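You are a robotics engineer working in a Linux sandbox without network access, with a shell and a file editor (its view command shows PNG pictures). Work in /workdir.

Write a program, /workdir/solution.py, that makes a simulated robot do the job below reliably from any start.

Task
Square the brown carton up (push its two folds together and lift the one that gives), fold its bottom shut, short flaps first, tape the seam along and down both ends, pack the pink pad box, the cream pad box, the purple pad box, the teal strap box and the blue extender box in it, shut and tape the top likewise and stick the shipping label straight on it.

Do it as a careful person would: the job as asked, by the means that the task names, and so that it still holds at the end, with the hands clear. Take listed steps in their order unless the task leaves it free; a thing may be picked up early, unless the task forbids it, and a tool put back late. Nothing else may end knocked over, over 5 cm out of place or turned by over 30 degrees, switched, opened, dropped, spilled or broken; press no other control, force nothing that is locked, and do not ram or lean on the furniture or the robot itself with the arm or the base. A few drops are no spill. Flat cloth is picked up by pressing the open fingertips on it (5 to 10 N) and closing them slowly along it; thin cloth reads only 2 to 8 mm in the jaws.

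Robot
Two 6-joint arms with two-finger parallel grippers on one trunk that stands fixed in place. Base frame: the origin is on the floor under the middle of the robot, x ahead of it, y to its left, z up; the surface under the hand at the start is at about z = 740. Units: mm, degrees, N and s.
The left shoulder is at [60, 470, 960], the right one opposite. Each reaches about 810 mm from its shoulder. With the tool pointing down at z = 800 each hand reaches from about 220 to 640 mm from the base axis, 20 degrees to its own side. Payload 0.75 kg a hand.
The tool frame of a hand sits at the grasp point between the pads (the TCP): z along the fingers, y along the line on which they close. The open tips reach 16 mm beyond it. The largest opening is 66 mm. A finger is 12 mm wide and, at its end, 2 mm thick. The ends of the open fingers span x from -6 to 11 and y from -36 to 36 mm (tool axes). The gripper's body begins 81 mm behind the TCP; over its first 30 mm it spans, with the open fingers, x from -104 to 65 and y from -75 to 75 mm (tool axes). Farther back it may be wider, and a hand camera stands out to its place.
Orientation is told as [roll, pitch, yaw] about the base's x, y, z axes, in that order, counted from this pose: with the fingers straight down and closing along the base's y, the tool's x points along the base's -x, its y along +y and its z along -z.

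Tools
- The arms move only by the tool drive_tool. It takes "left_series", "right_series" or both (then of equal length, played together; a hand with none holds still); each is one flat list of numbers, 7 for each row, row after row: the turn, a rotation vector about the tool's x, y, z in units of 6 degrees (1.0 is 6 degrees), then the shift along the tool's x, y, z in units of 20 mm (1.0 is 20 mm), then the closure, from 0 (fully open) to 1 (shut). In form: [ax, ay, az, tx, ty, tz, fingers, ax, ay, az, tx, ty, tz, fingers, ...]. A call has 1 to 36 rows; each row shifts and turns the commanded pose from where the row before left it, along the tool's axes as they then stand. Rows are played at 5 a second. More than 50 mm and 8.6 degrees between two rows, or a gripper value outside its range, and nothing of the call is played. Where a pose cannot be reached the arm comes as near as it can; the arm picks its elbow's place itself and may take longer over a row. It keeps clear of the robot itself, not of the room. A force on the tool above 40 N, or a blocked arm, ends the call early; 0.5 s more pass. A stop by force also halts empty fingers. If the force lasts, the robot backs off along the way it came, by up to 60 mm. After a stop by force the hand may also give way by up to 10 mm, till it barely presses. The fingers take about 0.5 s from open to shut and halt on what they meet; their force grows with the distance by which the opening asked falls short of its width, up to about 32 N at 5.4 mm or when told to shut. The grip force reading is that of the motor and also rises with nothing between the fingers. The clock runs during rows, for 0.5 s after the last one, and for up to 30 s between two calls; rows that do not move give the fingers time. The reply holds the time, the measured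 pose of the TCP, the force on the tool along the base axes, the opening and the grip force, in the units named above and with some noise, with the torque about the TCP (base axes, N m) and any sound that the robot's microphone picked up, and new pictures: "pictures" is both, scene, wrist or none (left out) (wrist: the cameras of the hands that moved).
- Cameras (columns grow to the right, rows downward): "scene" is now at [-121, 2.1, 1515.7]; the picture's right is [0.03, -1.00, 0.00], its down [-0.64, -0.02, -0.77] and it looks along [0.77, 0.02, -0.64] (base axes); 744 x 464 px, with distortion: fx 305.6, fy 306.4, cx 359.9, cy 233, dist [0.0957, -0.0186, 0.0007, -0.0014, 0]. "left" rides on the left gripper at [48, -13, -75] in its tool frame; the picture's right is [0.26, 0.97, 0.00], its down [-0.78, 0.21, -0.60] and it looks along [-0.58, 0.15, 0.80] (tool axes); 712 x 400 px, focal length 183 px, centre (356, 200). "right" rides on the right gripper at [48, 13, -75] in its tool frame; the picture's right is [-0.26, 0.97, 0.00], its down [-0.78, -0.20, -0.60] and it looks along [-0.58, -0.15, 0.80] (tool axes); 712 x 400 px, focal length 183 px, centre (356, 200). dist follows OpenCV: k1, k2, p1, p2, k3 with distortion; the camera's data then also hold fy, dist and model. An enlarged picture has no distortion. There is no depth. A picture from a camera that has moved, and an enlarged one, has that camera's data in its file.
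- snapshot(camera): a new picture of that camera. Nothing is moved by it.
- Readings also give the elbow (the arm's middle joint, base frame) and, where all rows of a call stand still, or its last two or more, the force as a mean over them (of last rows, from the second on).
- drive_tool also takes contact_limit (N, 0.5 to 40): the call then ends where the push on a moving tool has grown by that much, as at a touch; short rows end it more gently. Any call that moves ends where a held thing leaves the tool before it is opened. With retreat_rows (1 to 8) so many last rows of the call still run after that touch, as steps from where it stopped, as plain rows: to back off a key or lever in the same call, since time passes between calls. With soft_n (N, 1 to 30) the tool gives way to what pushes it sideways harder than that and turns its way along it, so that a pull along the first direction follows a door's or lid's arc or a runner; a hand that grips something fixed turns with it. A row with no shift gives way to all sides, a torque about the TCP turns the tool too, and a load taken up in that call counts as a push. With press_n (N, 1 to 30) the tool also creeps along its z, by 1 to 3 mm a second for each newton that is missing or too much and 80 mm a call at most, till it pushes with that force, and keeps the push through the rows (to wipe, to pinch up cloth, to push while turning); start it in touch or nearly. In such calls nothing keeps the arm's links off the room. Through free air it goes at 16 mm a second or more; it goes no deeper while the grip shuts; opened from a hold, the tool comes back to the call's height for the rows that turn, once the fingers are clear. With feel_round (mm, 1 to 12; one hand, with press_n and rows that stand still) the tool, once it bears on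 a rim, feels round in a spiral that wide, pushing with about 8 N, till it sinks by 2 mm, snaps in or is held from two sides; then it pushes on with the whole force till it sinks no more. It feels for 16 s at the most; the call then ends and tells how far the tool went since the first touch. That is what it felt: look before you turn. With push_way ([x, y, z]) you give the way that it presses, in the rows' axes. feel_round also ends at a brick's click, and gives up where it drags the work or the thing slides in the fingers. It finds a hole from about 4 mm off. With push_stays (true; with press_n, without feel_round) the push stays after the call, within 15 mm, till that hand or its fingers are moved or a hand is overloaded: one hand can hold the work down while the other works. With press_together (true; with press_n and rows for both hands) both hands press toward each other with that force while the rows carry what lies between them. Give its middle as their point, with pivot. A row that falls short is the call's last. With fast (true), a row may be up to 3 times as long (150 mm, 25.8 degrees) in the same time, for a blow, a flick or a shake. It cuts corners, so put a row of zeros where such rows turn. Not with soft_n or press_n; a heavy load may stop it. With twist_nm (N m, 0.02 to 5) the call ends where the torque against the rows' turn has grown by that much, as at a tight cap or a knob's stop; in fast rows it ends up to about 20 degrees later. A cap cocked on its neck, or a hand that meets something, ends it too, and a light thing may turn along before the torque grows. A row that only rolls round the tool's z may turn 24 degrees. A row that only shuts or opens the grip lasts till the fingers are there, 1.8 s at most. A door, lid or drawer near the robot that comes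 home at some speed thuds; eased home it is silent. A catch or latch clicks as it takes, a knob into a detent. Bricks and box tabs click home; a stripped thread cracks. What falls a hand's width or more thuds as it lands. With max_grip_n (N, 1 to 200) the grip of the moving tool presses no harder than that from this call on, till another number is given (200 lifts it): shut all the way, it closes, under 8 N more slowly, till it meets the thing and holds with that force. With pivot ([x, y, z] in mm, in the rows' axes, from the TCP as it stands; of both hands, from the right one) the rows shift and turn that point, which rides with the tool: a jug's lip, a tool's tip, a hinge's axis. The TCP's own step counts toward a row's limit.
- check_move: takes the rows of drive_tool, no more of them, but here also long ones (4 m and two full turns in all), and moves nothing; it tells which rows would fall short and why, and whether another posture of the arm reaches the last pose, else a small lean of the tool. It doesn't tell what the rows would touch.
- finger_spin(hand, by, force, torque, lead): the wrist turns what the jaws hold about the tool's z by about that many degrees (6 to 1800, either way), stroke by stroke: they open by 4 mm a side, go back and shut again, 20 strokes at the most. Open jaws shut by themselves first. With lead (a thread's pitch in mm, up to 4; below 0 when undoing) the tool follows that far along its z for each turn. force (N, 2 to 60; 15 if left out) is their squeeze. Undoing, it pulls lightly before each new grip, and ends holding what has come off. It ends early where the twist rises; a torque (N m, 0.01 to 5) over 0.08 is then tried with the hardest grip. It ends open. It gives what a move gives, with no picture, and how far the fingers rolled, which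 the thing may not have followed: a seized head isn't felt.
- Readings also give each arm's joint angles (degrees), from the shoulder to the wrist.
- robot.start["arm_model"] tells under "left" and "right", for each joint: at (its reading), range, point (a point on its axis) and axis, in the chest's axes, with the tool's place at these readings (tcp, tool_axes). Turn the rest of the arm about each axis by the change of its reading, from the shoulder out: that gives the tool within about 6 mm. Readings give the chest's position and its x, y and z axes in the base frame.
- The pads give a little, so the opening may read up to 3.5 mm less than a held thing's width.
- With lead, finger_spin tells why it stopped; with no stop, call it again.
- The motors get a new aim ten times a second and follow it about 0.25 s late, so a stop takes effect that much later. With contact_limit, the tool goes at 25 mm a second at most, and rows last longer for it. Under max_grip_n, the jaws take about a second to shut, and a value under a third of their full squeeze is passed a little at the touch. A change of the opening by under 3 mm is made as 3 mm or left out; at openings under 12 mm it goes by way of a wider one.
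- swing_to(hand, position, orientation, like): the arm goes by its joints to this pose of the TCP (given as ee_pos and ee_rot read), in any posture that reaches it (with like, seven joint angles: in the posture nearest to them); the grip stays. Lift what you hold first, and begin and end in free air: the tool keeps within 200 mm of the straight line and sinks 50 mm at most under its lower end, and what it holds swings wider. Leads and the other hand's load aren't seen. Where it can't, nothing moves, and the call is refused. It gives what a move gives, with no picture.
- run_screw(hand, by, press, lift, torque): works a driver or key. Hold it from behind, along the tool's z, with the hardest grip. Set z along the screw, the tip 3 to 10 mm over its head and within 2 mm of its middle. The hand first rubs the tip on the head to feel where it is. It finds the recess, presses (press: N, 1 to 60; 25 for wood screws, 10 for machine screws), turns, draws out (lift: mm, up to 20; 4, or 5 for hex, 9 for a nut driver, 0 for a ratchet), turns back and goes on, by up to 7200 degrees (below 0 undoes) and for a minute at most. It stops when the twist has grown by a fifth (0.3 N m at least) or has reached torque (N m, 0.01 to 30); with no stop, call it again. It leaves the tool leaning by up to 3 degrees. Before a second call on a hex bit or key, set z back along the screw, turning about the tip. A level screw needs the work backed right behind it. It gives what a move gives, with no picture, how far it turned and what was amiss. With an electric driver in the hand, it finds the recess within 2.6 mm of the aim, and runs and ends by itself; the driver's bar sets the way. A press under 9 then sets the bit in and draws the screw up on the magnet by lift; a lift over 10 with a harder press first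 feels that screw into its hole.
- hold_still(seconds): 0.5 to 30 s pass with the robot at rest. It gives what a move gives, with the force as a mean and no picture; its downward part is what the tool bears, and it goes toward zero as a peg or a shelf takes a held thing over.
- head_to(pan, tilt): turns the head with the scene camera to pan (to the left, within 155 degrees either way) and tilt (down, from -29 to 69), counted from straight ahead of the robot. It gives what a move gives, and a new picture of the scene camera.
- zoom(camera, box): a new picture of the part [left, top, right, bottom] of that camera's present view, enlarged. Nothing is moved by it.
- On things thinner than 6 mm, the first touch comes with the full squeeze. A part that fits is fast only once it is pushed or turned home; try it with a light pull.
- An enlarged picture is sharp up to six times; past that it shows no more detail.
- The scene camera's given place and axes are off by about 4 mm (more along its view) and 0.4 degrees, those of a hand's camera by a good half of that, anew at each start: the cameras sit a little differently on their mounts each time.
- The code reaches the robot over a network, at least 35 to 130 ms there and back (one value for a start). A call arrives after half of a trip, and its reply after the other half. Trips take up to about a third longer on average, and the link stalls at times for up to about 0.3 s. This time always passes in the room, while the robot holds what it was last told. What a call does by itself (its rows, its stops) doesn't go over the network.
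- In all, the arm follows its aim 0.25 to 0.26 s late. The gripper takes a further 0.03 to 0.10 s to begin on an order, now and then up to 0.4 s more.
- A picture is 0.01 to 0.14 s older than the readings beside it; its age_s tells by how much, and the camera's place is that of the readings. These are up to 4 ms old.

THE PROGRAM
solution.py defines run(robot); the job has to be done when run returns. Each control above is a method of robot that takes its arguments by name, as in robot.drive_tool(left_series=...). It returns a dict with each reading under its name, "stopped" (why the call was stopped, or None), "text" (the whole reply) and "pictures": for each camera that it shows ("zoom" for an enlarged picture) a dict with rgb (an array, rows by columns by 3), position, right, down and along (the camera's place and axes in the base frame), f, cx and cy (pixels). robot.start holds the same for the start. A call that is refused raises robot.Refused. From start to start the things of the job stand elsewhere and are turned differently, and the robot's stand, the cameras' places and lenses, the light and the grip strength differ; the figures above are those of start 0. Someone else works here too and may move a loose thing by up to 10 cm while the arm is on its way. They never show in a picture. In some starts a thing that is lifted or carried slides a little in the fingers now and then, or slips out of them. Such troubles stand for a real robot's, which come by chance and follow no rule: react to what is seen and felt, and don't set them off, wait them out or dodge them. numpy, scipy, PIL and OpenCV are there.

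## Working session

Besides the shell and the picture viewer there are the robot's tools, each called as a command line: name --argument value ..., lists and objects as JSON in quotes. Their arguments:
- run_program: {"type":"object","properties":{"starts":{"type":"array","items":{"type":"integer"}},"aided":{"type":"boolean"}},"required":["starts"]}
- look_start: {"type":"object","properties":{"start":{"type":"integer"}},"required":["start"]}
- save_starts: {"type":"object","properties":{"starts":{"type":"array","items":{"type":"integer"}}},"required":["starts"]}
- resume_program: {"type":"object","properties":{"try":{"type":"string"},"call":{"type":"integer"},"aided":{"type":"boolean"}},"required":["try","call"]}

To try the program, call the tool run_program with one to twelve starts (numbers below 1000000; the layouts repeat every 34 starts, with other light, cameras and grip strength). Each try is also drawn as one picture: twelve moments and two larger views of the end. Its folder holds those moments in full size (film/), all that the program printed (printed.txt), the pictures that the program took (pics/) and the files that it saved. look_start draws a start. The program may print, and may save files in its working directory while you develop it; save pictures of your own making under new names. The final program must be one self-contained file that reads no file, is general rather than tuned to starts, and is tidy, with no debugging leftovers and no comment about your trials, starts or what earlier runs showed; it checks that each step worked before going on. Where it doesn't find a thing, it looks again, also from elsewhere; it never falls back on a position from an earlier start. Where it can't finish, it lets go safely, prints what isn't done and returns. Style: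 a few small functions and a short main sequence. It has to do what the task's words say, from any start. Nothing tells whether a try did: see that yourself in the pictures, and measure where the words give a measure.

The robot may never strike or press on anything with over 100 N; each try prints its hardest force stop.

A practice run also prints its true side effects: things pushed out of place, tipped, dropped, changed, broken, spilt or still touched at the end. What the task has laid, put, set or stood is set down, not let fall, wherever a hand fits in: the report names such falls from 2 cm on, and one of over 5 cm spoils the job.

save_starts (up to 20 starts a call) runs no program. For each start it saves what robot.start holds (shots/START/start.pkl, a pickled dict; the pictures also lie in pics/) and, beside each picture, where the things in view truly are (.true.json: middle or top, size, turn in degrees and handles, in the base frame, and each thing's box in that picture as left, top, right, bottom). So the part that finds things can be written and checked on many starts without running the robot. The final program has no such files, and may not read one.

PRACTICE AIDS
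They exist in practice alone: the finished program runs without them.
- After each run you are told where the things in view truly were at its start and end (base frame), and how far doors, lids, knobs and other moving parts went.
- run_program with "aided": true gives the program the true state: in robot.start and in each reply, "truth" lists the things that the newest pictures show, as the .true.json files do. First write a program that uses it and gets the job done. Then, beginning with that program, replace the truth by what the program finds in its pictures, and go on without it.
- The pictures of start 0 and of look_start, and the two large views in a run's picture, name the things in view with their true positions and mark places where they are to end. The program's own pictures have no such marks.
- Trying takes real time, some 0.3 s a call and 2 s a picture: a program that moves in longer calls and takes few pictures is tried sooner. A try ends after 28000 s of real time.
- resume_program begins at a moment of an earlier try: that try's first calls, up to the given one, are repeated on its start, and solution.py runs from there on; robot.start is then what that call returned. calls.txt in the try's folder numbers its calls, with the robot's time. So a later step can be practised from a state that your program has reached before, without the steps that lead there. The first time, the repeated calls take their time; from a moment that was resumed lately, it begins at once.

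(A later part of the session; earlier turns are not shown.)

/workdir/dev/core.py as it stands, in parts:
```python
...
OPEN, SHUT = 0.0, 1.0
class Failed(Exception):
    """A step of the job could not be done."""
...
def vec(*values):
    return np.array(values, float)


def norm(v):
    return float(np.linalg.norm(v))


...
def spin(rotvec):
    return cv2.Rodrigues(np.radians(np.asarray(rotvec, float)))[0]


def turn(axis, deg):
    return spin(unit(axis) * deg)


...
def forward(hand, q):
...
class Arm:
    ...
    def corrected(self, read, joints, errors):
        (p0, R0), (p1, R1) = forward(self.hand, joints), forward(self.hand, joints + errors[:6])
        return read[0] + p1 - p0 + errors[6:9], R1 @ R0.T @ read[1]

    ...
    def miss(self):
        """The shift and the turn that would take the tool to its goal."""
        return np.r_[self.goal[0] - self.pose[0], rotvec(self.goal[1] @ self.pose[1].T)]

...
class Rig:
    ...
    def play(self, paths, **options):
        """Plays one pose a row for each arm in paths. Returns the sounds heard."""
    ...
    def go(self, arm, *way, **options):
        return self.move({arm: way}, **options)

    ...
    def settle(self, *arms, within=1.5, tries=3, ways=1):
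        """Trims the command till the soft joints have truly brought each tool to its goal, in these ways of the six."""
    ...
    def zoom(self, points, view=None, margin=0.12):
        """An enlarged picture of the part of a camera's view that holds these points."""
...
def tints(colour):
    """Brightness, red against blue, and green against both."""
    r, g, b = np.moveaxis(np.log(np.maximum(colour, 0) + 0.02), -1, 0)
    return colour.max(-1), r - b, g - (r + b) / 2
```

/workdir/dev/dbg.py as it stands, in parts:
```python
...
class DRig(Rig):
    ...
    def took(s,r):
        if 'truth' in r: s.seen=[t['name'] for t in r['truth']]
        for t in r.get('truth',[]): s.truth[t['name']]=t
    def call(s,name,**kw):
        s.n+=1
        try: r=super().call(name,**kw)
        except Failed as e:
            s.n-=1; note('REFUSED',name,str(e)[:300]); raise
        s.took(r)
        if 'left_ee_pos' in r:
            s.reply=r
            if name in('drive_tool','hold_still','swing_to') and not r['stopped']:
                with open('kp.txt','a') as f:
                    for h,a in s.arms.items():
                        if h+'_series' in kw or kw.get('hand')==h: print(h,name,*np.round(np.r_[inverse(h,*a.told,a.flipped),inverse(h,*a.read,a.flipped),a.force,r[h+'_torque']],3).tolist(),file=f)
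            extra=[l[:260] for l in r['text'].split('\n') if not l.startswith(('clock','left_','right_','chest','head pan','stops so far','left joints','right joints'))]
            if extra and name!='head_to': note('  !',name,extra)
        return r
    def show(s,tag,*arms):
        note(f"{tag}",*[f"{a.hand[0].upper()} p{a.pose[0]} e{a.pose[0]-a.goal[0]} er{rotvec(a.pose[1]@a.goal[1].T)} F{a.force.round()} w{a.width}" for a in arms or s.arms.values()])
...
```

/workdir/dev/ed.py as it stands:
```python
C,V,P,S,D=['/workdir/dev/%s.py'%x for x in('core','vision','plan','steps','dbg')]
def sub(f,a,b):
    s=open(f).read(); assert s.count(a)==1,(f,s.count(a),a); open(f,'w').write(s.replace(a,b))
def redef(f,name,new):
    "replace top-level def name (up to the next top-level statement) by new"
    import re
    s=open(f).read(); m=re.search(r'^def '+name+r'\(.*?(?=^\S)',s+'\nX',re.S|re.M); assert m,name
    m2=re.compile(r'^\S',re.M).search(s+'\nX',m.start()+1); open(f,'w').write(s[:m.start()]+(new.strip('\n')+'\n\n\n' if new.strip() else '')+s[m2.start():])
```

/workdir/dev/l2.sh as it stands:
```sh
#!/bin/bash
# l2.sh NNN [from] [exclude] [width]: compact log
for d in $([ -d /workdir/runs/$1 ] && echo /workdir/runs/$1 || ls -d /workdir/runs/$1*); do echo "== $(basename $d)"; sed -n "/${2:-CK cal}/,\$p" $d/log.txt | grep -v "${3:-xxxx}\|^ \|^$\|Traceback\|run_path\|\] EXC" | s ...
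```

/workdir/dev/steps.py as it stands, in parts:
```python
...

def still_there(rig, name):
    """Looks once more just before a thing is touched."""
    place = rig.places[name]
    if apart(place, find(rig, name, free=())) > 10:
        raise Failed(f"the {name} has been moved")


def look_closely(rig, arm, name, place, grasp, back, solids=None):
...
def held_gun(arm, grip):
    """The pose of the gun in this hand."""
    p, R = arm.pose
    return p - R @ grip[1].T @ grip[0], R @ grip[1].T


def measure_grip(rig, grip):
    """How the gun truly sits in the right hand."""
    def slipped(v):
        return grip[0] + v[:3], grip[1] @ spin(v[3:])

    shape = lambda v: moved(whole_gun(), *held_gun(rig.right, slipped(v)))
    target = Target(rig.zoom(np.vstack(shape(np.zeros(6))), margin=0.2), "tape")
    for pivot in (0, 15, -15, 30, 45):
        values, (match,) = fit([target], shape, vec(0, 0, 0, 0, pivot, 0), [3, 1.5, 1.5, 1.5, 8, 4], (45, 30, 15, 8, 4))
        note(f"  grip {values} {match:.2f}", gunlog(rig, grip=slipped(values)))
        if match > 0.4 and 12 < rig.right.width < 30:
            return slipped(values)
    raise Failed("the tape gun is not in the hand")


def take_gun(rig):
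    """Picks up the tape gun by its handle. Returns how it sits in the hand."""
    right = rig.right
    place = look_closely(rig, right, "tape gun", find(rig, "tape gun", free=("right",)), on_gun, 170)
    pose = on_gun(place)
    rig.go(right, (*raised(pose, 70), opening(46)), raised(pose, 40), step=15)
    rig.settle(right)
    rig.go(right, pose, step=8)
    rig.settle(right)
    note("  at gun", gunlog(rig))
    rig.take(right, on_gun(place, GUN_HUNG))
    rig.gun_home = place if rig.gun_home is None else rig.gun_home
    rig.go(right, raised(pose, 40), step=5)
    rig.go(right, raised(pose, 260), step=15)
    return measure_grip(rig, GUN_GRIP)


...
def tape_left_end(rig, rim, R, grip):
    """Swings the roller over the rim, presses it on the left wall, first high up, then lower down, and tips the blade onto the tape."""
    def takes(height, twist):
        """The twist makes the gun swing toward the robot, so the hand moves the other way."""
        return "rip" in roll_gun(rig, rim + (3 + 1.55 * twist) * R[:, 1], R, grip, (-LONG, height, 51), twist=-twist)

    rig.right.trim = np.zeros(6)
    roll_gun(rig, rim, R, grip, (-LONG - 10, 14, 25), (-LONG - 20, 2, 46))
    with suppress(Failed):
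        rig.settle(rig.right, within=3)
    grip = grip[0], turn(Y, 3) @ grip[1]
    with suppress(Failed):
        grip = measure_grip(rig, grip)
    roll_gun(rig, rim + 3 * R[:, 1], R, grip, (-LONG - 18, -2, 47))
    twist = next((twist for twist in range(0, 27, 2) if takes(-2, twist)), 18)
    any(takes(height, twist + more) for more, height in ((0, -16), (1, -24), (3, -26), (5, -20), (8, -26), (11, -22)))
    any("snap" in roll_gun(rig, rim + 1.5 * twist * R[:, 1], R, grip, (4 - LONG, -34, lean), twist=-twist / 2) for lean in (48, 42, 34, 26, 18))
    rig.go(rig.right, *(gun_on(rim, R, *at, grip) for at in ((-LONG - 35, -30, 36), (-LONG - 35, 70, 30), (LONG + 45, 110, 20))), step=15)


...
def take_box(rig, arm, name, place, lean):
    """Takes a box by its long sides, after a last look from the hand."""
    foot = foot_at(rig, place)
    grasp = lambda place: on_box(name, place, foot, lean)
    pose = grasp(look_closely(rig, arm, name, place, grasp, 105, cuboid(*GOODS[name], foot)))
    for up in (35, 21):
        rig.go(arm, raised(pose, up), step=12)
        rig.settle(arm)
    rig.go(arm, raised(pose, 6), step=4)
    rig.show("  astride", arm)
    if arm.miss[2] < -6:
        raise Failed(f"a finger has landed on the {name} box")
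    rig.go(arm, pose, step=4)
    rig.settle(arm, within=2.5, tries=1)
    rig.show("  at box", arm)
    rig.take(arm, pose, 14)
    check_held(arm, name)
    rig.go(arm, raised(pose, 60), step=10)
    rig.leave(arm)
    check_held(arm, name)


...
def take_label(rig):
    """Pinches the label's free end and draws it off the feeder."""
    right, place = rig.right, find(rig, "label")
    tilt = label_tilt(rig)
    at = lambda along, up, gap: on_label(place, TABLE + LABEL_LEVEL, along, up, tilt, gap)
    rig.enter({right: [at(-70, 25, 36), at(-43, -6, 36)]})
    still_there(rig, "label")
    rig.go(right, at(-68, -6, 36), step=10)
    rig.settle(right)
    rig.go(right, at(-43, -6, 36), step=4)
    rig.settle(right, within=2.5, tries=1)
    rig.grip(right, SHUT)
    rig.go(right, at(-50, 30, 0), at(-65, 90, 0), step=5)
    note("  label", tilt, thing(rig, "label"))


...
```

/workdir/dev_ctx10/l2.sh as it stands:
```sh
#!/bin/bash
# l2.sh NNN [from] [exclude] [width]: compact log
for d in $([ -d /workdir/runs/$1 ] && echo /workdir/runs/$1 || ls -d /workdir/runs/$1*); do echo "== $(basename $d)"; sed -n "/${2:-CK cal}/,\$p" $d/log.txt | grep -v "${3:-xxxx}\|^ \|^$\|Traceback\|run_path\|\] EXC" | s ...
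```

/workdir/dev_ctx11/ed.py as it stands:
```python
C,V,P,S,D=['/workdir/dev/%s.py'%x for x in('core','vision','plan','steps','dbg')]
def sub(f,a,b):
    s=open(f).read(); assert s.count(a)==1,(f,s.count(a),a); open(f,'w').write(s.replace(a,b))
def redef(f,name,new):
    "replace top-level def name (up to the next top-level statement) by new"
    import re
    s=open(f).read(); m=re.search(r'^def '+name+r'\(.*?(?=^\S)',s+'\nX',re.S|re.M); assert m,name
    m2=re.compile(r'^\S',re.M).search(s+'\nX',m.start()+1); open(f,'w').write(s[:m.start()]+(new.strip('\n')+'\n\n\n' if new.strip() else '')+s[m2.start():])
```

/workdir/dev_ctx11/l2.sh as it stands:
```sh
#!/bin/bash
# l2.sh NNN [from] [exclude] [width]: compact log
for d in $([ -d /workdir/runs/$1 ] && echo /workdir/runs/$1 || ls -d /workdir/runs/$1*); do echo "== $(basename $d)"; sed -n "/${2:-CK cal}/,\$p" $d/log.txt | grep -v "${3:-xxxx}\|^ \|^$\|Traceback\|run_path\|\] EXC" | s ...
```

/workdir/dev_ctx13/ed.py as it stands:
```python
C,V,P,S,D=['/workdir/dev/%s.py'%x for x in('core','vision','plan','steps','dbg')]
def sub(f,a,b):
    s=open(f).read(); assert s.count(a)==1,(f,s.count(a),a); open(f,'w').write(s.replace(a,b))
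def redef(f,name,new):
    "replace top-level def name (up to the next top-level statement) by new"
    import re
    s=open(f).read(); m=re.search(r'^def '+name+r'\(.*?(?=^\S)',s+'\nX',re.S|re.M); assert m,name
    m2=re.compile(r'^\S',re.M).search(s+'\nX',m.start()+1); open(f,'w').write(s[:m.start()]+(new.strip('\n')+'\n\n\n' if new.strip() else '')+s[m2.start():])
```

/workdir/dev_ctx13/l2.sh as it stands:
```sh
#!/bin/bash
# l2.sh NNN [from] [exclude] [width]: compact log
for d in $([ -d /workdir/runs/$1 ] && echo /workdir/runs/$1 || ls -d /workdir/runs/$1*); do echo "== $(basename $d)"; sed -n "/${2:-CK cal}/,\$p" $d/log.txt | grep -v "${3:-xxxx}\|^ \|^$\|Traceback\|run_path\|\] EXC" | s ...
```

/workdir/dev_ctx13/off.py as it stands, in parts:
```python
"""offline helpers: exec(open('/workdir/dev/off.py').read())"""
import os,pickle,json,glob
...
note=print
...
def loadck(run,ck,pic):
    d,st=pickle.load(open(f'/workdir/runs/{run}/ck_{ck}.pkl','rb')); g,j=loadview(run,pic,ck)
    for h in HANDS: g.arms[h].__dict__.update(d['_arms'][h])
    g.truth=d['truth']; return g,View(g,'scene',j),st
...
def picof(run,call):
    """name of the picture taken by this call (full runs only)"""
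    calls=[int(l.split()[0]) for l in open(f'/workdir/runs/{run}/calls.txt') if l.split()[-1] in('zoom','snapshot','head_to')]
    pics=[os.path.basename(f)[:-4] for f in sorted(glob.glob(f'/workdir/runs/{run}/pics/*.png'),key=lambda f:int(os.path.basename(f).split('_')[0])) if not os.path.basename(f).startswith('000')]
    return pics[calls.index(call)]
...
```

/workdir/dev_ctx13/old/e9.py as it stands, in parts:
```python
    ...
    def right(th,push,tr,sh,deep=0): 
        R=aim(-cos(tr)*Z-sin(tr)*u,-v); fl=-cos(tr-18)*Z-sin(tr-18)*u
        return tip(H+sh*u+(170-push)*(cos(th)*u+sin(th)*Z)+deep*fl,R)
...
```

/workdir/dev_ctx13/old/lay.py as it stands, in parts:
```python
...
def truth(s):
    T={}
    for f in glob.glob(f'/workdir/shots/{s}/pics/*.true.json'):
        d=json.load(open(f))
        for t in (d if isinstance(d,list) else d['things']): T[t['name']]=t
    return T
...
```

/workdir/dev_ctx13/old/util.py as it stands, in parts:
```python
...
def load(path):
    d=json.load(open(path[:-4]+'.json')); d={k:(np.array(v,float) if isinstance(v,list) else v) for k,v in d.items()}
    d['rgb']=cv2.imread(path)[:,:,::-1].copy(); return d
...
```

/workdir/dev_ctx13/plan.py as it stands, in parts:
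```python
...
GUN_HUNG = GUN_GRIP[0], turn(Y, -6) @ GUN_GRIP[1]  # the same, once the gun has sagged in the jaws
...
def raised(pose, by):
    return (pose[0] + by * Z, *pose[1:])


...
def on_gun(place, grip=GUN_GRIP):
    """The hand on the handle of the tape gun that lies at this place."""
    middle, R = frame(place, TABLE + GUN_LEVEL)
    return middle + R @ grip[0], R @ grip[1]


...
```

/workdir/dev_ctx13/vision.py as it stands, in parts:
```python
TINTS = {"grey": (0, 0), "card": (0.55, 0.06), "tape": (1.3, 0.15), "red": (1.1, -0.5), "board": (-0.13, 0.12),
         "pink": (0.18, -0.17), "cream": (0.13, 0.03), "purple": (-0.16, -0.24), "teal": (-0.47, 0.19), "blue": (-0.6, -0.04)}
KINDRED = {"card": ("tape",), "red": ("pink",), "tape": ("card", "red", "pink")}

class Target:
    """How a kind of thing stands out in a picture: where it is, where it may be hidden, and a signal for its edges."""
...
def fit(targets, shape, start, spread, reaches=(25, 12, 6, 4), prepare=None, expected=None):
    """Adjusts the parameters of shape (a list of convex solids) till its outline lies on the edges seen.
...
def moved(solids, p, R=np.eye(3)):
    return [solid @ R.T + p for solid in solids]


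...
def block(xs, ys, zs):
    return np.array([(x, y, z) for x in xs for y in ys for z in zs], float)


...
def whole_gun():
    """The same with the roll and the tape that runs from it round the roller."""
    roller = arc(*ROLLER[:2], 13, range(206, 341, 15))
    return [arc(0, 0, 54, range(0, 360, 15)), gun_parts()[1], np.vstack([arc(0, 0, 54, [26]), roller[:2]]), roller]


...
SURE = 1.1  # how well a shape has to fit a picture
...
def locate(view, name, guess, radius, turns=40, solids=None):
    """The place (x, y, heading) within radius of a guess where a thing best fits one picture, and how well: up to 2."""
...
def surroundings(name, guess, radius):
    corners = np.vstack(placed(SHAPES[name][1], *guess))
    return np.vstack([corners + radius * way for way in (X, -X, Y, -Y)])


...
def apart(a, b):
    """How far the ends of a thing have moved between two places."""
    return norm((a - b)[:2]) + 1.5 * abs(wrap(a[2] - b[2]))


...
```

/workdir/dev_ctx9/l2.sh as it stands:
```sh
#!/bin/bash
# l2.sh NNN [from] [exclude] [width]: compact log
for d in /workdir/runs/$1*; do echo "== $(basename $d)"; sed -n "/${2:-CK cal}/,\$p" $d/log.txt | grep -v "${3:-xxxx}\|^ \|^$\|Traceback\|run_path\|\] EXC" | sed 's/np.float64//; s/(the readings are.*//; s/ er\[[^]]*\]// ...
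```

```bash
cd /workdir && cat > /tmp/p3.py <<'EOF'
exec(open('dev/ed.py').read())
redef(S,'measure_grip','''def measure_grip(rig, grip):
    """How the gun truly sits in the right hand. It may have slid along its handle and swung about the pads."""
    def slipped(v):
        return grip[0] + v[:3], grip[1] @ spin(v[3:])

    if not 12 < rig.right.width < 30:
        raise Failed("the tape gun is not in the hand")
    shape = lambda v: moved(whole_gun(), *held_gun(rig.right, slipped(v)))
    target = Target(rig.zoom(np.vstack(shape(np.zeros(6))), margin=0.25), "tape")
    found = []
    for slide, _, pivot in sorted(block((0, -14, -28, 12), (0,), (0, 8, -8, 18, 30, 45)), key=norm):
        values, (match,) = fit([target], shape, vec(slide, 0, 0, 0, pivot, 0), [4, 2, 2, 2, 8, 4], (45, 30, 15, 8, 4))
        found.append((match, values))
        if match > 0.55:
            break
    match, values = max(found, key=lambda trial: trial[0])
    note(f"  grip {values} {match:.2f} n {len(found)}", gunlog(rig, grip=slipped(values)))
    return slipped(values) if match > 0.3 else grip
''')
sub(S,'''    grip = grip[0], turn(Y, 3) @ grip[1]
    with suppress(Failed):
        grip = measure_grip(rig, grip)
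''','''    grip = measure_grip(rig, (grip[0], turn(Y, 3) @ grip[1]))
''')
sub(D,'''        s.took(r)
''','''        s.took(r)
        if name in('zoom','snapshot'):
            with open('at.pkl','ab') as f: pickle.dump((s.n,{h:(a.read,a.joints,a.width) for h,a in s.arms.items()},dict(s.places),{k:s.truth[k] for k in s.seen}),f)
''')
EOF
python3 /tmp/p3.py; cat > /tmp/a4.py <<'EOF'
exec(open('/workdir/dev/off.py').read())
src=open('dev/steps.py').read(); exec(src[src.index('def measure_grip'):src.index('def take_gun')])
import time
def gunlog(*a,**k): return ''
run='094_start65'
rows=[l.split() for l in open(f'runs/{run}/kp.txt') if l.startswith('right')]
Q=np.array([r[8:14] for r in rows],float)
for call,k in ((302,0),(463,1)):
    g,v,_=loadck(run,'held_bottom',picof(run,call))
    goal=raised(on_gun(vec(480,-560,5),GUN_HUNG),220)
    near=[i for i,q in enumerate(Q) if norm(g.right.corrected(forward('right',q),q,g.right.errors)[0]-goal[0])<12]
    i=near[k]; g.right.read=forward('right',Q[i]); g.right.joints=Q[i]; g.right.width=22
    g.zoom=lambda *a,**k:v; t=time.time(); print(near); measure_grip(g,GUN_HUNG); print(time.time()-t)
EOF
python3 /tmp/a4.py
```

```text
[179, 278]
  grip [-14.4   1.   -4.8   1.6   3.    3.1] 0.69 n 1 
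0.24448275566101074
[179, 278]
  grip [-16.8   0.8  -6.6   5.5  -1.6  -1.8] 0.63 n 1 
0.20856952667236328
```

```bash
cd /workdir && for s in 50 37; do dev/l2.sh 094_start$s "CK top" "xxxx" 200 | head -22; done
```

```text
== 094_start50
[885] CK top t=1287.5 C [465, -175, 792] -78 tilt 90 back.t=90 back.wall=89 front.t=90 left.t=90 right.t=90 right.wall=91
[886] locate carton with its top shut scene [377.7 -190.9 -78.3] score 0.87 match 0.87
[887] locate label scene [606.2 -148.4 -37.4] score 0.86 match 0.96
[887] best 6 55
[895] locate label scene [523.8 -106.2 -34. ] score 0.26 match 0.21
[896] locate label scene [642.8 -16.2 2.4] score 0.44 match 0.39
[896] FAILED stick_label the label was not found C [465, -175, 792] -78 tilt 90 back.t=90 back.wall=89 front.t=90 left.t=90 left.wall=91 right.t=90 right.wall=91
[896] where L p[218.9 401.8 1099.8] e[-1.1 1.8 -0.2] F[2. -2. 2.] w65.9 R p[555.9 -108.5 863.7] e[0.9 0.8 1.3] F[-21. -20. -0.] w35.9
[914] locate carton with its top shut scene [377.6 -190.9 -78.4] score 0.86 match 0.86
[915] locate label scene [606.2 -148.4 -37.4] score 0.86 match 0.96
[915] best 6 55
[923] locate label scene [605.9 -148.2 -37.2] score 0.25 match 0.21
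[924] locate label scene [642.9 -16.2 2.6] score 0.45 match 0.43
[924] FAILED stick_label the label was not found C [465, -175, 792] -78 tilt 90 back.t=90 back.wall=89 front.t=90 left.t=90 left.wall=91 right.t=90 right.wall=91
[924] where L p[218.9 400.2 1099.9] e[-1.1 0.2 -0.1] F[3. -2. 1.] w65.9 R p[556.9 -110.9 867.3] e[1.9 -1.7 4.9] F[-21. -20. -0.] w35.9
[942] locate carton with its top shut scene [377.6 -190.9 -78.3] score 0.87 match 0.86
[943] locate label scene [606.2 -148.4 -37.4] score 0.86 match 0.96
[943] best 6 55
[951] locate label scene [605.9 -148.5 -37.4] score 0.26 match 0.20
[952] locate label scene [642.9 -16.3 2.4] score 0.43 match 0.45
[952] FAILED stick_label the label was not found C [465, -175, 792] -78 tilt 90 back.t=90 back.wall=89 front.t=90 left.t=90 left.wall=91 right.t=90 right.wall=91
== 094_start37
[917] CK top t=1274.3 C [482, -184, 792] -75 tilt 90 back.t=90 back.wall=88 front.t=90 left.t=90 right.t=90 right.wall=92
[918] locate carton with its top shut scene [402.8 -206.2 -76.4] score 0.89 match 0.85
[919] locate label scene [689.4 -339.6 -5.5] score 0.91 match 0.97
[919] best 20 60
[923] locate label scene [689.3 -339.5 -5.6] score 0.60 match 0.59
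[927] ! drive_tool ['stopped in row 1 (right hand): the force on the tool passed its limit at 40 N 
[927] FAILED stick_label a move was cut short: stopped in row 1 (right hand): the force on the tool passed its limit at 40 N 
[927] where L p[218.5 401.8 1100.1] e[-1.5 1.8 0.1] F[1. 2. 1.] w65.8 R p[652.2 -334.4 831. ] e[0. 0. 0.] F[-2. -1. 2.] w15.9
[941] locate carton with its top shut scene [402.8 -206.1 -76.4] score 0.89 match 0.87
[942] locate label scene [690.6 -339.4 -5.4] score 0.90 match 0.97
[942] best 12 55
[946] locate label scene [690.5 -339.3 -5.4] score 0.57 match 0.48
[947] locate label scene [690.3 -339.2 -5.5] score 0.61 match 0.46
[947] FAILED stick_label the label was not found C [482, -184, 792] -75 tilt 90 back.t=90 back.wall=88 front.t=90 left.t=90 left.wall=92 right.t=90 right.wall=92
[947] where L p[219.6 399.9 1099.6] e[-0.4 -0.1 -0.4] F[5. -2. 3.] w65.8 R p[627.2 -334.4 866.5] e[0.8 -1. 4.1] F[4. 1. 5.] w35.9
[961] locate carton with its top shut scene [402.8 -206.2 -76.4] score 0.89 match 0.87
[962] locate label scene [690.6 -339.4 -5.4] score 0.92 match 0.97
[962] best 12 55
[966] locate label scene [690.4 -339.3 -5.6] score 0.59 match 0.49
[967] locate label scene [690.3 -339.2 -5.5] score 0.61 match 0.49
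[967] FAILED stick_label the label was not found C [482, -184, 792] -75 tilt 90 back.t=90 back.wall=88 front.t=90 left.t=90 left.wall=92 right.t=90 right.wall=92
```

```bash
cd /workdir && cat > /tmp/a2.py <<'EOF'
exec(open('/workdir/dev/off.py').read())
ims=[]
for run,c in (('094_start50',887),('094_start50',895),('094_start37',919),('094_start37',923)):
    im=cv2.imread(f'runs/{run}/pics/{picof(run,c)}.png'); ims.append(cv2.resize(im,None,fx=.8,fy=.8))
cv2.imwrite('view/a.png',np.vstack([np.hstack(ims[:2]),np.hstack(ims[2:])]))
import pickle
T=pickle.load(open('runs/094_start37/ck_survey.pkl','rb'))[0]['truth']
for k in T:
    if 'label' in k or 'feed' in k: print(T[k])
EOF
python3 /tmp/a2.py; grep -h "  label \|hanging\|skew [0-9-]" runs/094*/log.txt | cut -c1-130
```

```text
{'name': 'shipping label', 'centre': [682.0, -334.0, 815.0], 'size': [76.0, 114.0, 0.0], 'yaw': -95.0, 'tilt': 0, 'foot_top_z': [814.0, 816.0]}
{'name': 'label feeder', 'centre': [708.0, -336.0, 777.0], 'size': [120.0, 118.0, 75.0], 'yaw': -95.0, 'tilt': 0, 'foot_top_z': [740.0, 815.0]}
[829]   label 55 [611.0, -328.0, 868.0] yaw -86.0 tilt 64 [691.0, -320.0, 777.0] yaw -86.0 tilt 0
[834]   hanging [-5.  -5.3 -0.4 18.4] 0.92 [319.0, -247.0, 913.0] yaw 15.0 tilt 39
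[855]   skew -0.18609063864029451
[853]   label 25 [666.0, -374.0, 876.0] yaw -90.0 tilt 39 [730.0, -375.0, 777.0] yaw -90.0 tilt 0
[863]   hanging [-4.2 -2.2  0.5 15.6] 0.93 [346.0, -217.0, 914.0] yaw 11.0 tilt 39
[886]   skew -0.6204764725878391
[966]   label 25 [661.0, -395.0, 871.0] yaw -75.0 tilt 40 [723.0, -376.0, 777.0] yaw -75.0 tilt 0
[976]   hanging [-0.6  0.4 -0.  15.7] 0.94 [347.0, -205.0, 911.0] yaw 13.0 tilt 39
[999]   skew 0.047462769936117866
[939]   label 50 [657.0, -325.0, 874.0] yaw -90.0 tilt 59 [734.0, -324.0, 777.0] yaw -90.0 tilt 0
[946]   hanging [-6.4 -0.5 -0.1 15.2] 0.92 [353.0, -203.0, 915.0] yaw 15.0 tilt 39
[971]   skew 0.31582357015983575
```

View /workdir/view/a.png

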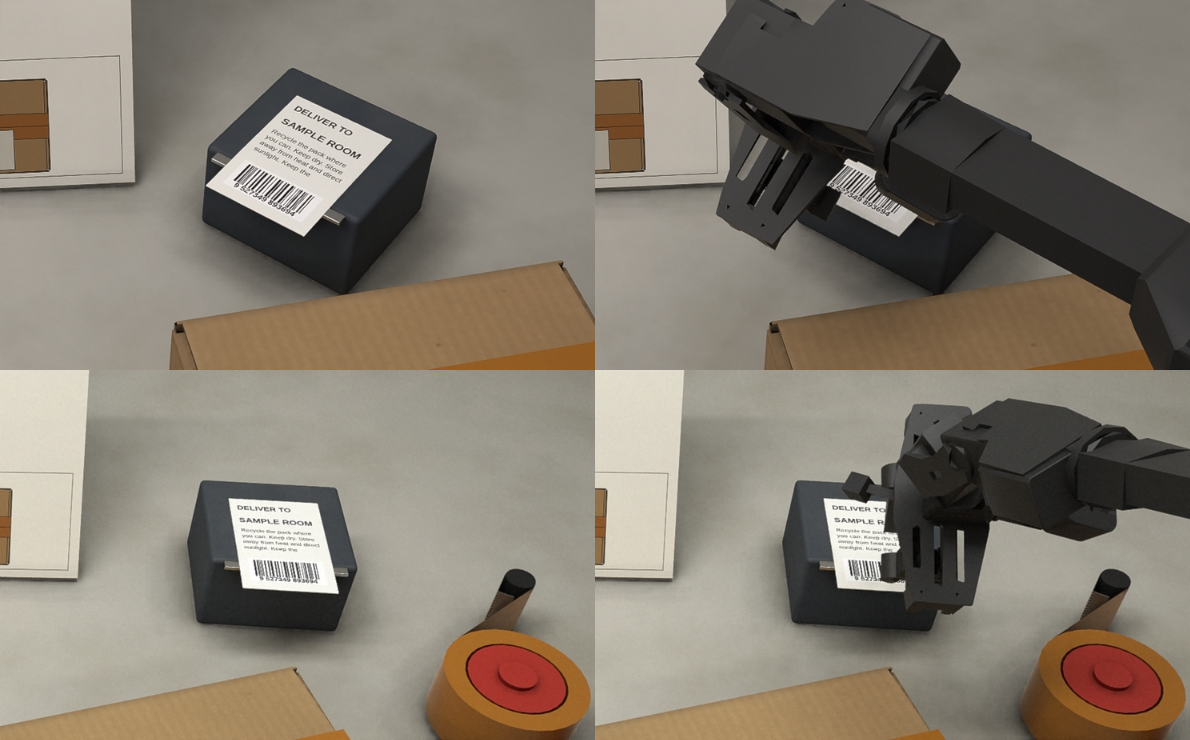

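```bash
cd /workdir && cat > /tmp/p4.py <<'EOF'
exec(open('dev/ed.py').read())
redef(S,'still_there','''def still_there(rig, name):
    """Looks once more just before a thing is touched, and fails if it now shows up elsewhere."""
    place = rig.places[name]
    seen, quality = locate(rig.zoom(surroundings(name, place, 110), margin=0), name, place, 110)
    if quality > SURE and apart(seen, place) > 10:
        raise Failed(f"the {name} has been moved")
''')
sub(S,'''    rig.grip(right, SHUT)
    rig.go(right, at(-50, 30, 0), at(-65, 90, 0), step=5)''','''    rig.play({right: [at(*row) for row in np.linspace((-43, -6, 36), (-38, 6, 0), 7)]})
    rig.grip(right, SHUT)
    rig.go(right, at(-50, 30, 0), at(-65, 90, 0), step=5)''')
EOF
python3 /tmp/p4.py; dev/l2.sh 094_start35 "CK stand_up" "xxxx" 170 | head -26; grep -h -B3 "finger has landed" runs/094*/log.txt | grep "seen\|astride" | sed 's/\.0\b//g; s/  */ /g; s/\[ /[/g; s/\. / /g; s/\.\]/]/g; s/ er\[[^]]*\]//' | cut -c1-140
```

```text
== 094_start35
[380] CK stand_upright t=524.7 C [465, -125, 792] -65 tilt 90 back.b=90 back.wall=88 right.wall=92
[381] locate carton with its top open scene [391.2 -160.7 -65.3] score 0.90 match 0.89
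[381] locate carton with its top loose scene [391.9 -161.1 -65.4] score 0.55 match 0.55
[381] locate carton with its top shut scene [391.8 -161. -65.3] score 0.55 match 0.53
[382] locate carton with its top open scene [391.1 -160.7 -65.2] score 0.90 match 0.89
[383] locate pink scene [522.4 336.9 0.4] score 0.94 match 1.00
[383] best -7 (array([522.4, 336.9, 0.4]), 20)
[383] best 22 (array([522.4, 336.9, 0.4]), 20)
[383] best 21 [305. 45. 20.]
[386] locate pink left [517.7 335.2 0.7] score 0.60 match 0.68
[386] seen [522.4 336.9 0.4] [517.7 335.2 0.7] [510, 337, 767] yaw 1 tilt 0 [639, 510, 772] yaw None tilt None
[392] astride L p[520.6 334.8 790.7] e[0.4 -0.4 -0.4] F[2. -2. 5.] w65.9
[393] at box L p[520.7 335.2 785.3] e[0.5 -0. 0.3] F[4. -1. 5.] w65.9
[404] put [298, 49, 761] yaw 20 tilt 0 OLD [639, 510, 772] yaw None tilt None C [465, -125, 792] -65 tilt 90 back.b=90 back.wall=88 front.b=90 left.b=90 left.wall=92 L p[
[410] locate pink scene [303.6 47.5 19.5] score 0.93 match 0.99
[413] locate pink right [305.3 48.4 19.4] score 0.45 match 0.50
[413] seen [303.6 47.5 19.5] [305.3 48.4 19.4] [299, 48, 759] yaw 20 tilt 0 OLD [639, 510, 772] yaw None tilt None
[413] FAILED pack the pink has been moved C(old) [465, -125, 792] -65 tilt 90 back.b=90 back.wall=88 front.b=90 left.b=90 left.wall=92 right.b=90
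[413] where L p[219.7 399.9 1099.8] e[-0.3 -0.1 -0.2] F[6. -5. 6.] w61.2 R p[271.7 32.8 876.2] e[-0.5 -3.5 0.5] F[-6. -18. 1.] w65.9
[426] locate carton with its top open scene [391.2 -160.8 -65.2] score 0.90 match 0.89
[426] locate carton with its top loose scene [392.1 -161.3 -65.5] score 0.55 match 0.52
[426] locate carton with its top shut scene [392. -161.3 -65.4] score 0.55 match 0.52
[427] locate carton with its top open scene [391. -160.5 -65. ] score 0.91 match 0.85
[428] locate pink scene [303.6 47.5 19.5] score 0.95 match 1.00
[428] best 21 (array([303.6, 47.5, 19.5]), 20)
[459] seen [336.1 14.9 20.1] [339.5 16.4 20.5] [331, 17, 759] yaw 21 tilt 0
[463] astride R p[343.8 19 797.6] e[1.9 1.8 14.6] F[-8 -14 20] w66
[482] seen [386.7 6.3 202.3] [383.4 3.6 202.3] [381, 9, 759] yaw 23 tilt 0
[491] astride L p[386 -1 813.2] e[2.7 -4.6 31.3] F[10 -11 1] w65.5
[627] seen [499.5 135 3.3] [495.2 135.5 2.6] [487, 137, 764] yaw 3 tilt 0
[634] astride L p[499.2 134.1 791.3] e[1.5 -1.5 6.3] F[3 -2 6] w65.5
[480] seen [620.1 146.1 18.9] [616.6 148.4 19.4] [610, 149, 767] yaw 19 tilt 0
[488] astride L p[618.4 140.3 805.4] e[3.9 -7.3 17.1] F[-1 -1 13] w65.5
[493] seen [616.5 92.3 0.3] [614.3 90.9 0.6] [610, 88, 767] yaw 0 tilt 0
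[499] astride L p[613 88 795.5] e[1.1 -2.9 7.2] F[-9 9 5] w66
[399] seen [361.2 285.8 -3.5] [357.9 284.1 -3.3] [361, 283, 767] yaw 176 tilt 0 [589, 560, 772] yaw None tilt None
[407] astride L p[368.5 284 802.8] e[8.1 -0 11.7] F[-1 5 22] w65.9
[671] seen [302.2 29.7 19.8] [304.5 29.2 20.2] [306, 29, 756] yaw -160 tilt 0
[679] astride R p[307.6 32 783.4] e[0.7 2 6.3] F[1 3 5] w65.9
[584] seen [334.2 0.1 -40.4] [335.7 -1.3 -40.2] [330, 0, 759] yaw 140 tilt 0
[593] astride R p[337.9 -0.5 789.3] e[0.2 2.5 6.2] F[-0 3 4] w65.5
```

```bash
cd /workdir && grep -B3 "finger has landed" runs/094*/log.txt | grep "seen" | cut -c1-40; grep -h "locate \(pink\|cream\|purple\|teal\|blue\) \(left\|right\)" runs/094*/log.txt | sed 's/.*locate \([a-z]*\) \(.\).*score \(.*\) match \(.*\)/\1 \3 \4/' | awk '{s=$2+$3; a[$1]=a[$1]" "s} END{for(k in a) print k,a[k]}'; cat > /tmp/a2.py <<'EOF'
exec(open('/workdir/dev/off.py').read())
ims=[]
for run,c in (('094_start35',386),('094_start35',413),('094_start37',459),('094_start37',482)):
    im=cv2.imread(f'runs/{run}/pics/{picof(run,c)}.png'); ims.append(cv2.resize(im,None,fx=.85,fy=.85))
cv2.imwrite('view/a.png',np.vstack([np.hstack(ims[:2]),np.hstack(ims[2:])]))
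EOF
python3 /tmp/a2.py
```

```text
runs/094_start37/log.txt-[459]   seen [3
runs/094_start37/log.txt-[482]   seen [3
runs/094_start37/log.txt-[627]   seen [4
runs/094_start41/log.txt-[480]   seen [6
runs/094_start44/log.txt-[493]   seen [6
runs/094_start50/log.txt-[399]   seen [3
runs/094_start50/log.txt-[671]   seen [3
runs/094_start67/log.txt-[584]   seen [3
purple  1.82 1.82 1.87 1.81 1.85 1.87 1.85 1.85 1.82 1.69 1.84 1.82 1.83 1.83 1.78 1.8 1.83 1.84 1.82 1.83 1.82
cream  1.83 1.71 1.75 1.81 1.76 1.87 1.87 1.84 1.73 1.88 1.91 1.95 1.95 1.89 1.85 1.86 1.82 1.93 1.96 1.76 1.82
pink  1.28 0.95 0.66 0.45 0.72 0.63 1.92 1.94 1.93 1.95 1.93 1.97 1.94 1.93 1.91 1.94 1.93 1.9 1.94 1.92 1.96 1.93 1.92
blue  1.85 1.85 1.86 1.85 1.8 1.81 1.85 1.82 1.81 1.81 1.82 1.81 1.82 1.84 1.82 1.83 1.85 1.81
teal  1.73 1.73 1.74 1.49 1.71 1.73 1.74 1.73 1.72 1.75 1.7 1.74 1.75 1.72 1.74 1.73 1.76 1.56 1.73
```

View /workdir/view/a.png

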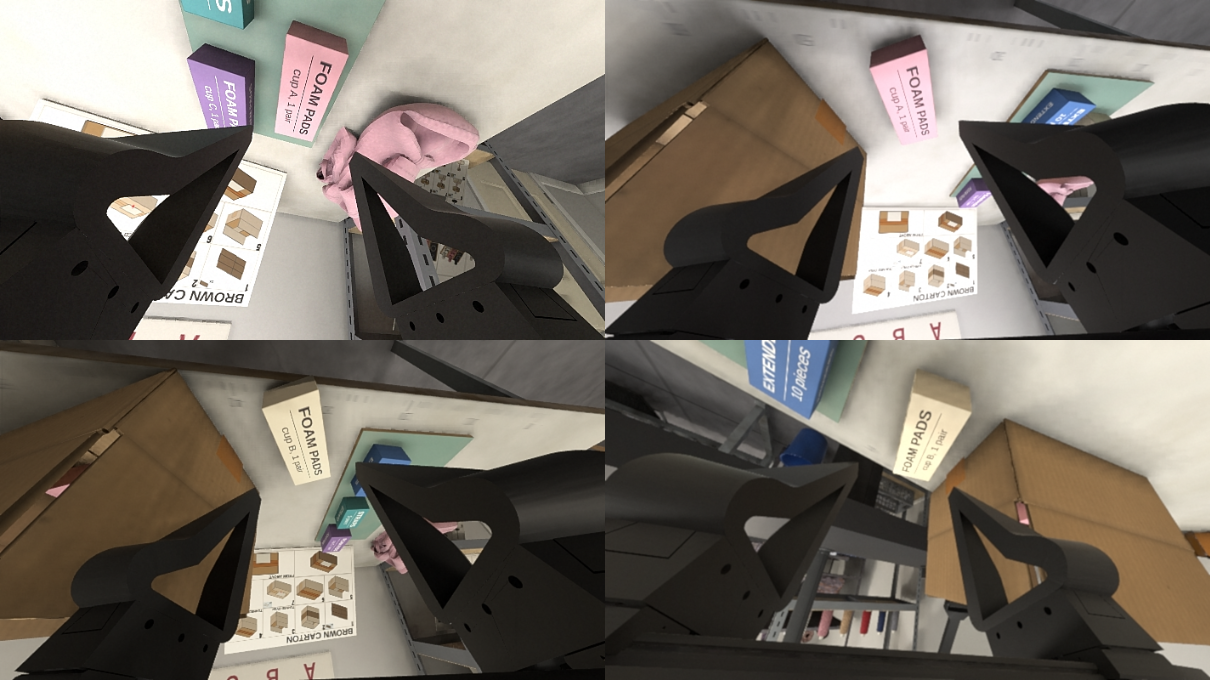

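```bash
cd /workdir && cat > /tmp/a5.py <<'EOF'
exec(open('/workdir/dev/off.py').read())
np.set_printoptions(precision=2)
for run,c,cam,pts in (('094_start35',386,'left',[(352,70),(345,130),(375,40),(500,50),(120,40)]),('094_start35',413,'right',[(330,80),(345,140),(350,52),(430,60),(370,200)])):
    d=pickle.load(open(f'runs/{run}/ck_stand_upright.pkl','rb'))[0]; w=d['white'][cam]
    im=cv2.imread(f'runs/{run}/pics/{picof(run,c)}.png')[:,:,::-1].astype(np.float32); im=cv2.medianBlur(im,5)
    print(cam,w)
    for x,y in pts: print(im[y,x],np.array(tints(im[y,x]/w)))
print(d['white'])
EOF
python3 /tmp/a5.py; dev/l2.sh 094_start37 "CK pink" "locate" 190 | head -14
```

```text
left [200.69 194.64 185.36]
[242. 181. 187.] [ 1.21  0.18 -0.17]
[255. 222. 229.] [ 1.27  0.03 -0.09]
[93. 69. 66.] [ 0.46  0.25 -0.13]
[207. 198. 185.] [1.03 0.03 0.  ]
[254. 255. 247.] [ 1.33 -0.05  0.01]
right [212.38 207.36 202.84]
[254. 198. 213.] [ 1.2   0.13 -0.16]
[255. 224. 239.] [ 1.2   0.02 -0.09]
[64. 44. 45.] [ 0.3   0.28 -0.18]
[226. 222. 218.] [ 1.07 -0.01  0.  ]
[255. 250. 246.] [ 1.21 -0.01 -0.  ]
{'scene': array([187.34, 178.6 , 170.6 ], dtype=float32), 'left': array([200.69, 194.64, 185.36], dtype=float32), 'right': array([212.38, 207.36, 202.84], dtype=float32)}
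== 094_start37
[423] CK pink t=593.5 C [486, -161, 792] -70 tilt 90 back.b=90 back.wall=88 right.b=90 right.wall=92
[426] best -7 (array([431.9, 221.8, -3.4]), 20)
[426] best 22 (array([431.9, 221.8, -3.4]), 20)
[426] best 22 [335. 15. 20.]
[429] seen [431.9 221.8 -3.4] [427.4 221.5 -3. ] [420, 223, 767] yaw -3 tilt 0
[438] astride L p[430. 219.1 792.8] e[0. -2.2 1.8] F[3. -3. 5.] w65.5
[439] at box L p[429.3 220. 786.3] e[-0.7 -1.3 1.3] F[1. -1. 6.] w65.5
[449] put [331, 17, 759] yaw 21 tilt 0 C [486, -161, 792] -70 tilt 90 back.b=90 back.wall=88 front.b=90 left.b=90 left.wall=92 L p[338. 16.3 778.7] e[0.7 0.4 1.6] F[1. -5. 7.] w50.4
[459] seen [336.1 14.9 20.1] [339.5 16.4 20.5] [331, 17, 759] yaw 21 tilt 0
[463] astride R p[343.8 19. 797.6] e[1.9 1.8 14.6] F[-8. -14. 20.] w66
[463] FAILED pack a finger has landed on the cream box C [486, -161, 792] -70 tilt 90 back.b=90 back.wall=88 front.b=90 left.b=90 left.wall=92
[463] where L p[219.2 400.6 1099.9] e[-0.8 0.6 -0.1] F[5. -2. 2.] w60.6 R p[343.8 19. 797.6] e[1.9 1.8 14.6] F[-8. -14. 20.] w66
[478] best -4 (array([386.7, 6.3, 22.3]), 20)
```

```bash
cd /workdir && cat > /tmp/p5.py <<'EOF'
exec(open('dev/ed.py').read())
sub(V,'''"pink": (0.18, -0.17), "cream"''','''"pink": (0.18, -0.17), "rose": (0.05, -0.11), "cream"''')
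sub(V,'''KINDRED = {"card": ("tape",), "red": ("pink",),''','''KINDRED = {"card": ("tape",), "pink": ("rose",), "red": ("pink",),''')
sub(S,'''    rig.go(arm, raised(pose, 6), step=4)
    rig.show("  astride", arm)
    if arm.miss[2] < -6:
        raise Failed(f"a finger has landed on the {name} box")
    rig.go(arm, pose, step=4)
    rig.settle(arm, within=2.5, tries=1)
    rig.show("  at box", arm)
''','''    rig.go(arm, pose, step=4)
    rig.show("  astride", arm)
    if arm.miss[2] < -10.5:
        raise Failed(f"a finger has landed on the {name} box")
    rig.settle(arm, within=2.5, tries=1)
    rig.show("  at box", arm)
''')
EOF
python3 /tmp/p5.py; sed -n '/CK stand_up/,/CK held_top/p' runs/094_start41/log.txt | grep "put \|packed\|CK\|FAILED\|seen\|!" | sed 's/\.0\b//g; s/  */ /g; s/\[ /[/g; s/\. / /g; s/\.\]/]/g; s/ er\[[^]]*\]//; s/ [a-z]*\.[a-z]*=[0-9]*//g; s/tilt 90//' | cut -c1-170; grep -h "astride" runs/094*/log.txt | sed 's/.* e\[\([^]]*\)\].*/\1/' | awk '{printf "%.0f ", $3}'
```

```text
[364] CK stand_upright t=542.5 C [445, -211, 792] -71 
[371] seen [548.9 212.8 21.2] [544 213.8 21.2] [539, 215, 767] yaw 21 tilt 0 [639, 410, 772] yaw None tilt None
[388] put [302, -10, 760] yaw -20 tilt 0 OLD [639, 410, 772] yaw None tilt None C [445, -211, 792] -71  L p[307.5 -14.6 776.2] e[0.2 1.3 -0.8] F[-2 0 4] w50.4
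[398] seen [304.8 -12.6 -19.9] [307.8 -13 -20 ] [302, -10, 759] yaw -20 tilt 0 OLD [639, 410, 772] yaw None tilt None
[417] put [406, -283, 791] yaw 17 tilt 11 OLD [639, 410, 772] yaw None tilt None C [445, -211, 792] -71  R p[410.2 -283.3 808 ] e[10.2 7.6 19.2] F[-2 -2 31] w50.4
[419] packed [409, -286, 766] yaw 16 tilt 0 OLD [639, 410, 772] yaw None tilt None C [445, -211, 792] -71 
[421] CK pink t=628 C [445, -211, 792] -71 
[427] seen [411.3 164.8 16.3] [407.1 165.1 16.6] [403, 166, 767] yaw 17 tilt 0
[440] put [300, -12, 759] yaw -20 tilt 0 C [445, -211, 792] -71  L p[306.9 -16.8 776.9] e[-0.5 -1 -0.1] F[-2 3 7] w50.4
[450] seen [303 -14.4 -19.8] [306.3 -14.9 -19.9] [300, -12, 759] yaw -20 tilt 0
[469] put [387, -224, 787] yaw 18 tilt 3 C [446, -211, 792] -71 tilt 89 R p[393.9 -227.1 803.1] e[11.6 7.6 22.1] F[-3 -4 33] w50.4
[471] packed [387, -224, 763] yaw 17 tilt 0 C [445, -211, 792] -71 
[473] CK cream t=707.4 C [445, -211, 792] -71 
[480] seen [620.1 146.1 18.9] [616.6 148.4 19.4] [610, 149, 767] yaw 19 tilt 0
[488] FAILED pack a finger has landed on the purple box C(old) [445, -211, 792] -71 
[507] seen [583.1 198.5 20.3] [578.2 199.8 20.6] [573, 201, 767] yaw 21 tilt 0
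[526] put [300, -14, 760] yaw -20 tilt 1 C [445, -211, 792] -71  L p[306.8 -18.4 777.6] e[-0.5 -2.5 0.5] F[-4 7 5] w50.4
[536] seen [303.5 -16.5 -19.6] [307.1 -17 -19.8] [301, -14, 759] yaw -20 tilt 0
[557] put [367, -169, 795] yaw 19 tilt 13 C [446, -210, 792] -71 tilt 89 R p[374.4 -173.8 808.9] e[10 5.1 20 ] F[-3 -7 29] w50.4
[559] packed [366, -164, 766] yaw 19 tilt 0 C [445, -211, 792] -71 
[561] CK purple t=828.5 C [445, -211, 792] -71 
[568] seen [502.9 105.7 22.1] [498.8 106.7 22.2] [494, 108, 764] yaw 22 tilt 0
[588] put [299, 17, 757] yaw 20 tilt 0 C [445, -211, 792] -71  L p[305.7 15.4 769.9] e[-1.7 -0.5 -1.2] F[-0 0 4] w43.9
[598] seen [301.9 15.3 19.4] [306.4 15.8 20.2] [299, 17, 756] yaw 20 tilt 0
[617] put [386, -263, 806] yaw 18 tilt 6 C [445, -211, 792] -71  R p[391.6 -264.8 818.2] e[0.9 -2 -0.4] F[3 3 5] w43.9
[619] packed [387, -263, 801] yaw 18 tilt 9 C [445, -211, 792] -71 
[621] CK teal t=918 C [445, -211, 792] -71 
[627] seen [399.7 67.2 16.2] [399.7 67.6 17 ] [391, 70, 764] yaw 17 tilt 0
[642] put [361, -205, 806] yaw 19 tilt 7 C [445, -211, 792] -71  R p[370.6 -207.5 817.9] e[-0.6 -0.4 -0.7] F[3 3 6] w43.9
[644] packed [362, -205, 800] yaw 19 tilt 6 C [445, -211, 792] -71 
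[646] CK blue t=957.6 C [445, -211, 792] -71 
[692] CK held_top t=1042 C [440, -223, 792] -75 
-0 -0 3 2 15 31 -2 0 6 -0 6 -1 3 4 -2 0 4 0 0 17 0 -1 1 -0 -1 1 0 1 -0 7 2 1 -1 1 1 1 1 -0 -0 -2 2 0 -2 -0 -0 12 3 -1 -1 3 -0 -0 -1 -2 -0 6 2 5 5 1 1 -1 0 1 -2 1 1 0 -1 3 -1 -0 1 5 -0 4 -0 1 -1 -0 -1 1 3 1 -1 2 -1 0 3 2 3 6 -2 3 -0 1 3 
```

```bash
cd /workdir && grep "\[417\]\|\[406\]\|\[405\]\|\[407\]" runs/094_start41/log.txt | cut -c1-330; for d in runs/094*; do echo -n "${d: -2}: "; grep " put .* R p" $d/log.txt | sed 's/.* e\[\([^]]*\)\].*F\[\([^]]*\)\].*/\1 \2/' | awk '{printf "(%.0f %.0f F%.0f) ", $1,$3,$6}'; grep " put .* R p" $d/log.txt | head -1 | grep -o "[a-z]*\.t=[-0-9]*" | tr '\n' ' '; echo; done; python3 - <<'EOF'
exec(open('/workdir/dev/off.py').read())
for run in sorted(glob.glob('/workdir/runs/094*')):
    if not os.path.exists(run+'/ck_pink.pkl'): continue
    d=pickle.load(open(run+'/ck_pink.pkl','rb'))[0]; T=d['truth']; c=np.array(T['brown carton']['centre'][:2]); pl=d['places']['carton']; R=turn(Z,pl[2])[:2,:2]
    tc=c-R[:,1]*86.75
    print(run[-2:],pl,R.T@(pl[:2]-tc),'pink',R.T@(T['pink pad box']['centre'][:2]-tc),[ (k[13:18],T[k]['now']) for k in T if 'top flap' in k],d['_arms']['right']['errors'][:9])
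EOF
```

```text
[406]   at box R p[309.6 -13.2 777.5] e[-0.5  0.6  0.5] er[0.2 0.1 0.2] F[-4. -7.  4.] w65.8
[417]   put [406.0, -283.0, 791.0] yaw 17.0 tilt 11 OLD [639.0, 410.0, 772.0] yaw None tilt None C [445.0, -211.0, 792.0] -71.0 tilt 90 back.b=90 back.wall=89 front.b=90 left.b=90 right.b=90 right.wall=91 R p[ 410.2 -283.3  808. ] e[10.2  7.6 19.2] er[ 2.6 -3.1 -1.3] F[-2. -2. 31.] w50.4
35: 
36: 
37: (-0 1 F5) (-0 1 F6) (2 6 F13) (-1 1 F5) (0 -0 F6) 
41: (10 19 F31) (12 22 F33) (10 20 F29) (1 -0 F5) (-1 -1 F6) 
44: (-2 0 F5) (0 0 F6) (-1 3 F12) (-0 1 F5) (-0 1 F6) 
49: (1 1 F6) (0 -2 F7) (4 3 F7) (1 0 F5) (0 -1 F6) 
50: (-0 -0 F6) (-0 0 F5) (1 6 F10) (-0 0 F6) (-0 1 F6) 
55: (-0 2 F14) (-2 0 F7) (0 3 F15) (-0 3 F6) (-1 0 F6) 
62: (-1 0 F5) (-2 -0 F5) (-0 3 F9) (-2 -2 F5) (2 -1 F6) 
65: 
66: (1 1 F5) (0 -1 F6) (1 6 F13) (-1 1 F5) (-0 0 F7) 
67: (-0 2 F7) (0 1 F5) (2 6 F13) (-0 1 F6) (2 0 F8) 
37 [ 410.1 -190.4  -71.5] [3.9 5.4] pink [62.9 13. ] [('left ', 0.0), ('front', -0.7), ('back ', 1.2), ('right', 0.0)] [-1.5 -0.2 -0.1  2.3  0.  -1.3  0.2 -1.4  0.7]
41 [ 368.3 -239.4  -72.2] [3.6 5. ] pink [60.4 29.6] [('left ', 0.0), ('front', 1.3), ('back ', 1.2), ('right', -0.0)] [-0.4 -0.3  0.1 -0.2 -0.5 -0.  -1.2 -0.6  0.4]
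44 [ 396.2 -206.3  -73.8] [-4.5  6. ] pink [59.2 11.2] [('left ', 0.0), ('front', -0.9), ('back ', 1.2), ('right', 0.1)] [ 0.6 -0.3  0.1 -1.  -1.6  4.  -1.3 -0.2  0.2]
49 [ 365.2 -241.2  -70.8] [1.6 2.7] pink [61.3 13.5] [('front', -0.0), ('left ', 0.0), ('back ', 1.2), ('right', -0.2)] [-1.4 -0.1  0.1  2.8 -1.1 -6.9 -2.  -2.4  1.2]
50 [ 387.8 -179.5  -71.3] [-2.5 -0.2] pink [62.6 12.8] [('left ', 0.7), ('front', 0.3), ('back ', 1.2), ('right', 0.0)] [ 1.1 -0.3 -0.1 -2.4  0.3  2.5 -0.3  0.3  0.6]
55 [ 357.7 -259.2  -72.6] [-4.1  6. ] pink [57.  11.3] [('left ', 0.1), ('front', 0.1), ('back ', 0.5), ('right', 0.0)] [-0.1 -0.2  0.   1.1 -1.7  2.1 -1.4 -0.6  1.4]
62 [ 391.6 -149.3  -65.5] [-4.9  2.9] pink [57.3 12.3] [('left ', -0.0), ('front', 0.4), ('back ', 1.2), ('right', -0.0)] [ 0.5  0.3 -0.5 -0.6 -1.   2.5 -1.3 -1.1  1.3]
66 [ 399.3 -200.4  -74.1] [-1.5  3.3] pink [63.  15.8] [('back ', 1.2), ('front', -0.4), ('left ', 0.0), ('right', 0.1)] [ 0.7 -0.1 -0.3 -1.4 -0.   0.6  0.2  0.7  0.9]
67 [ 408.4 -189.2  -71.3] [0.3 5.8] pink [61.1 14.4] [('back ', 1.3), ('front', 0.0), ('left ', 0.0), ('right', 0.0)] [ 0.2  0.1 -0.2 -0.6 -1.1 -1.7 -1.9 -1.3  0.8]
```

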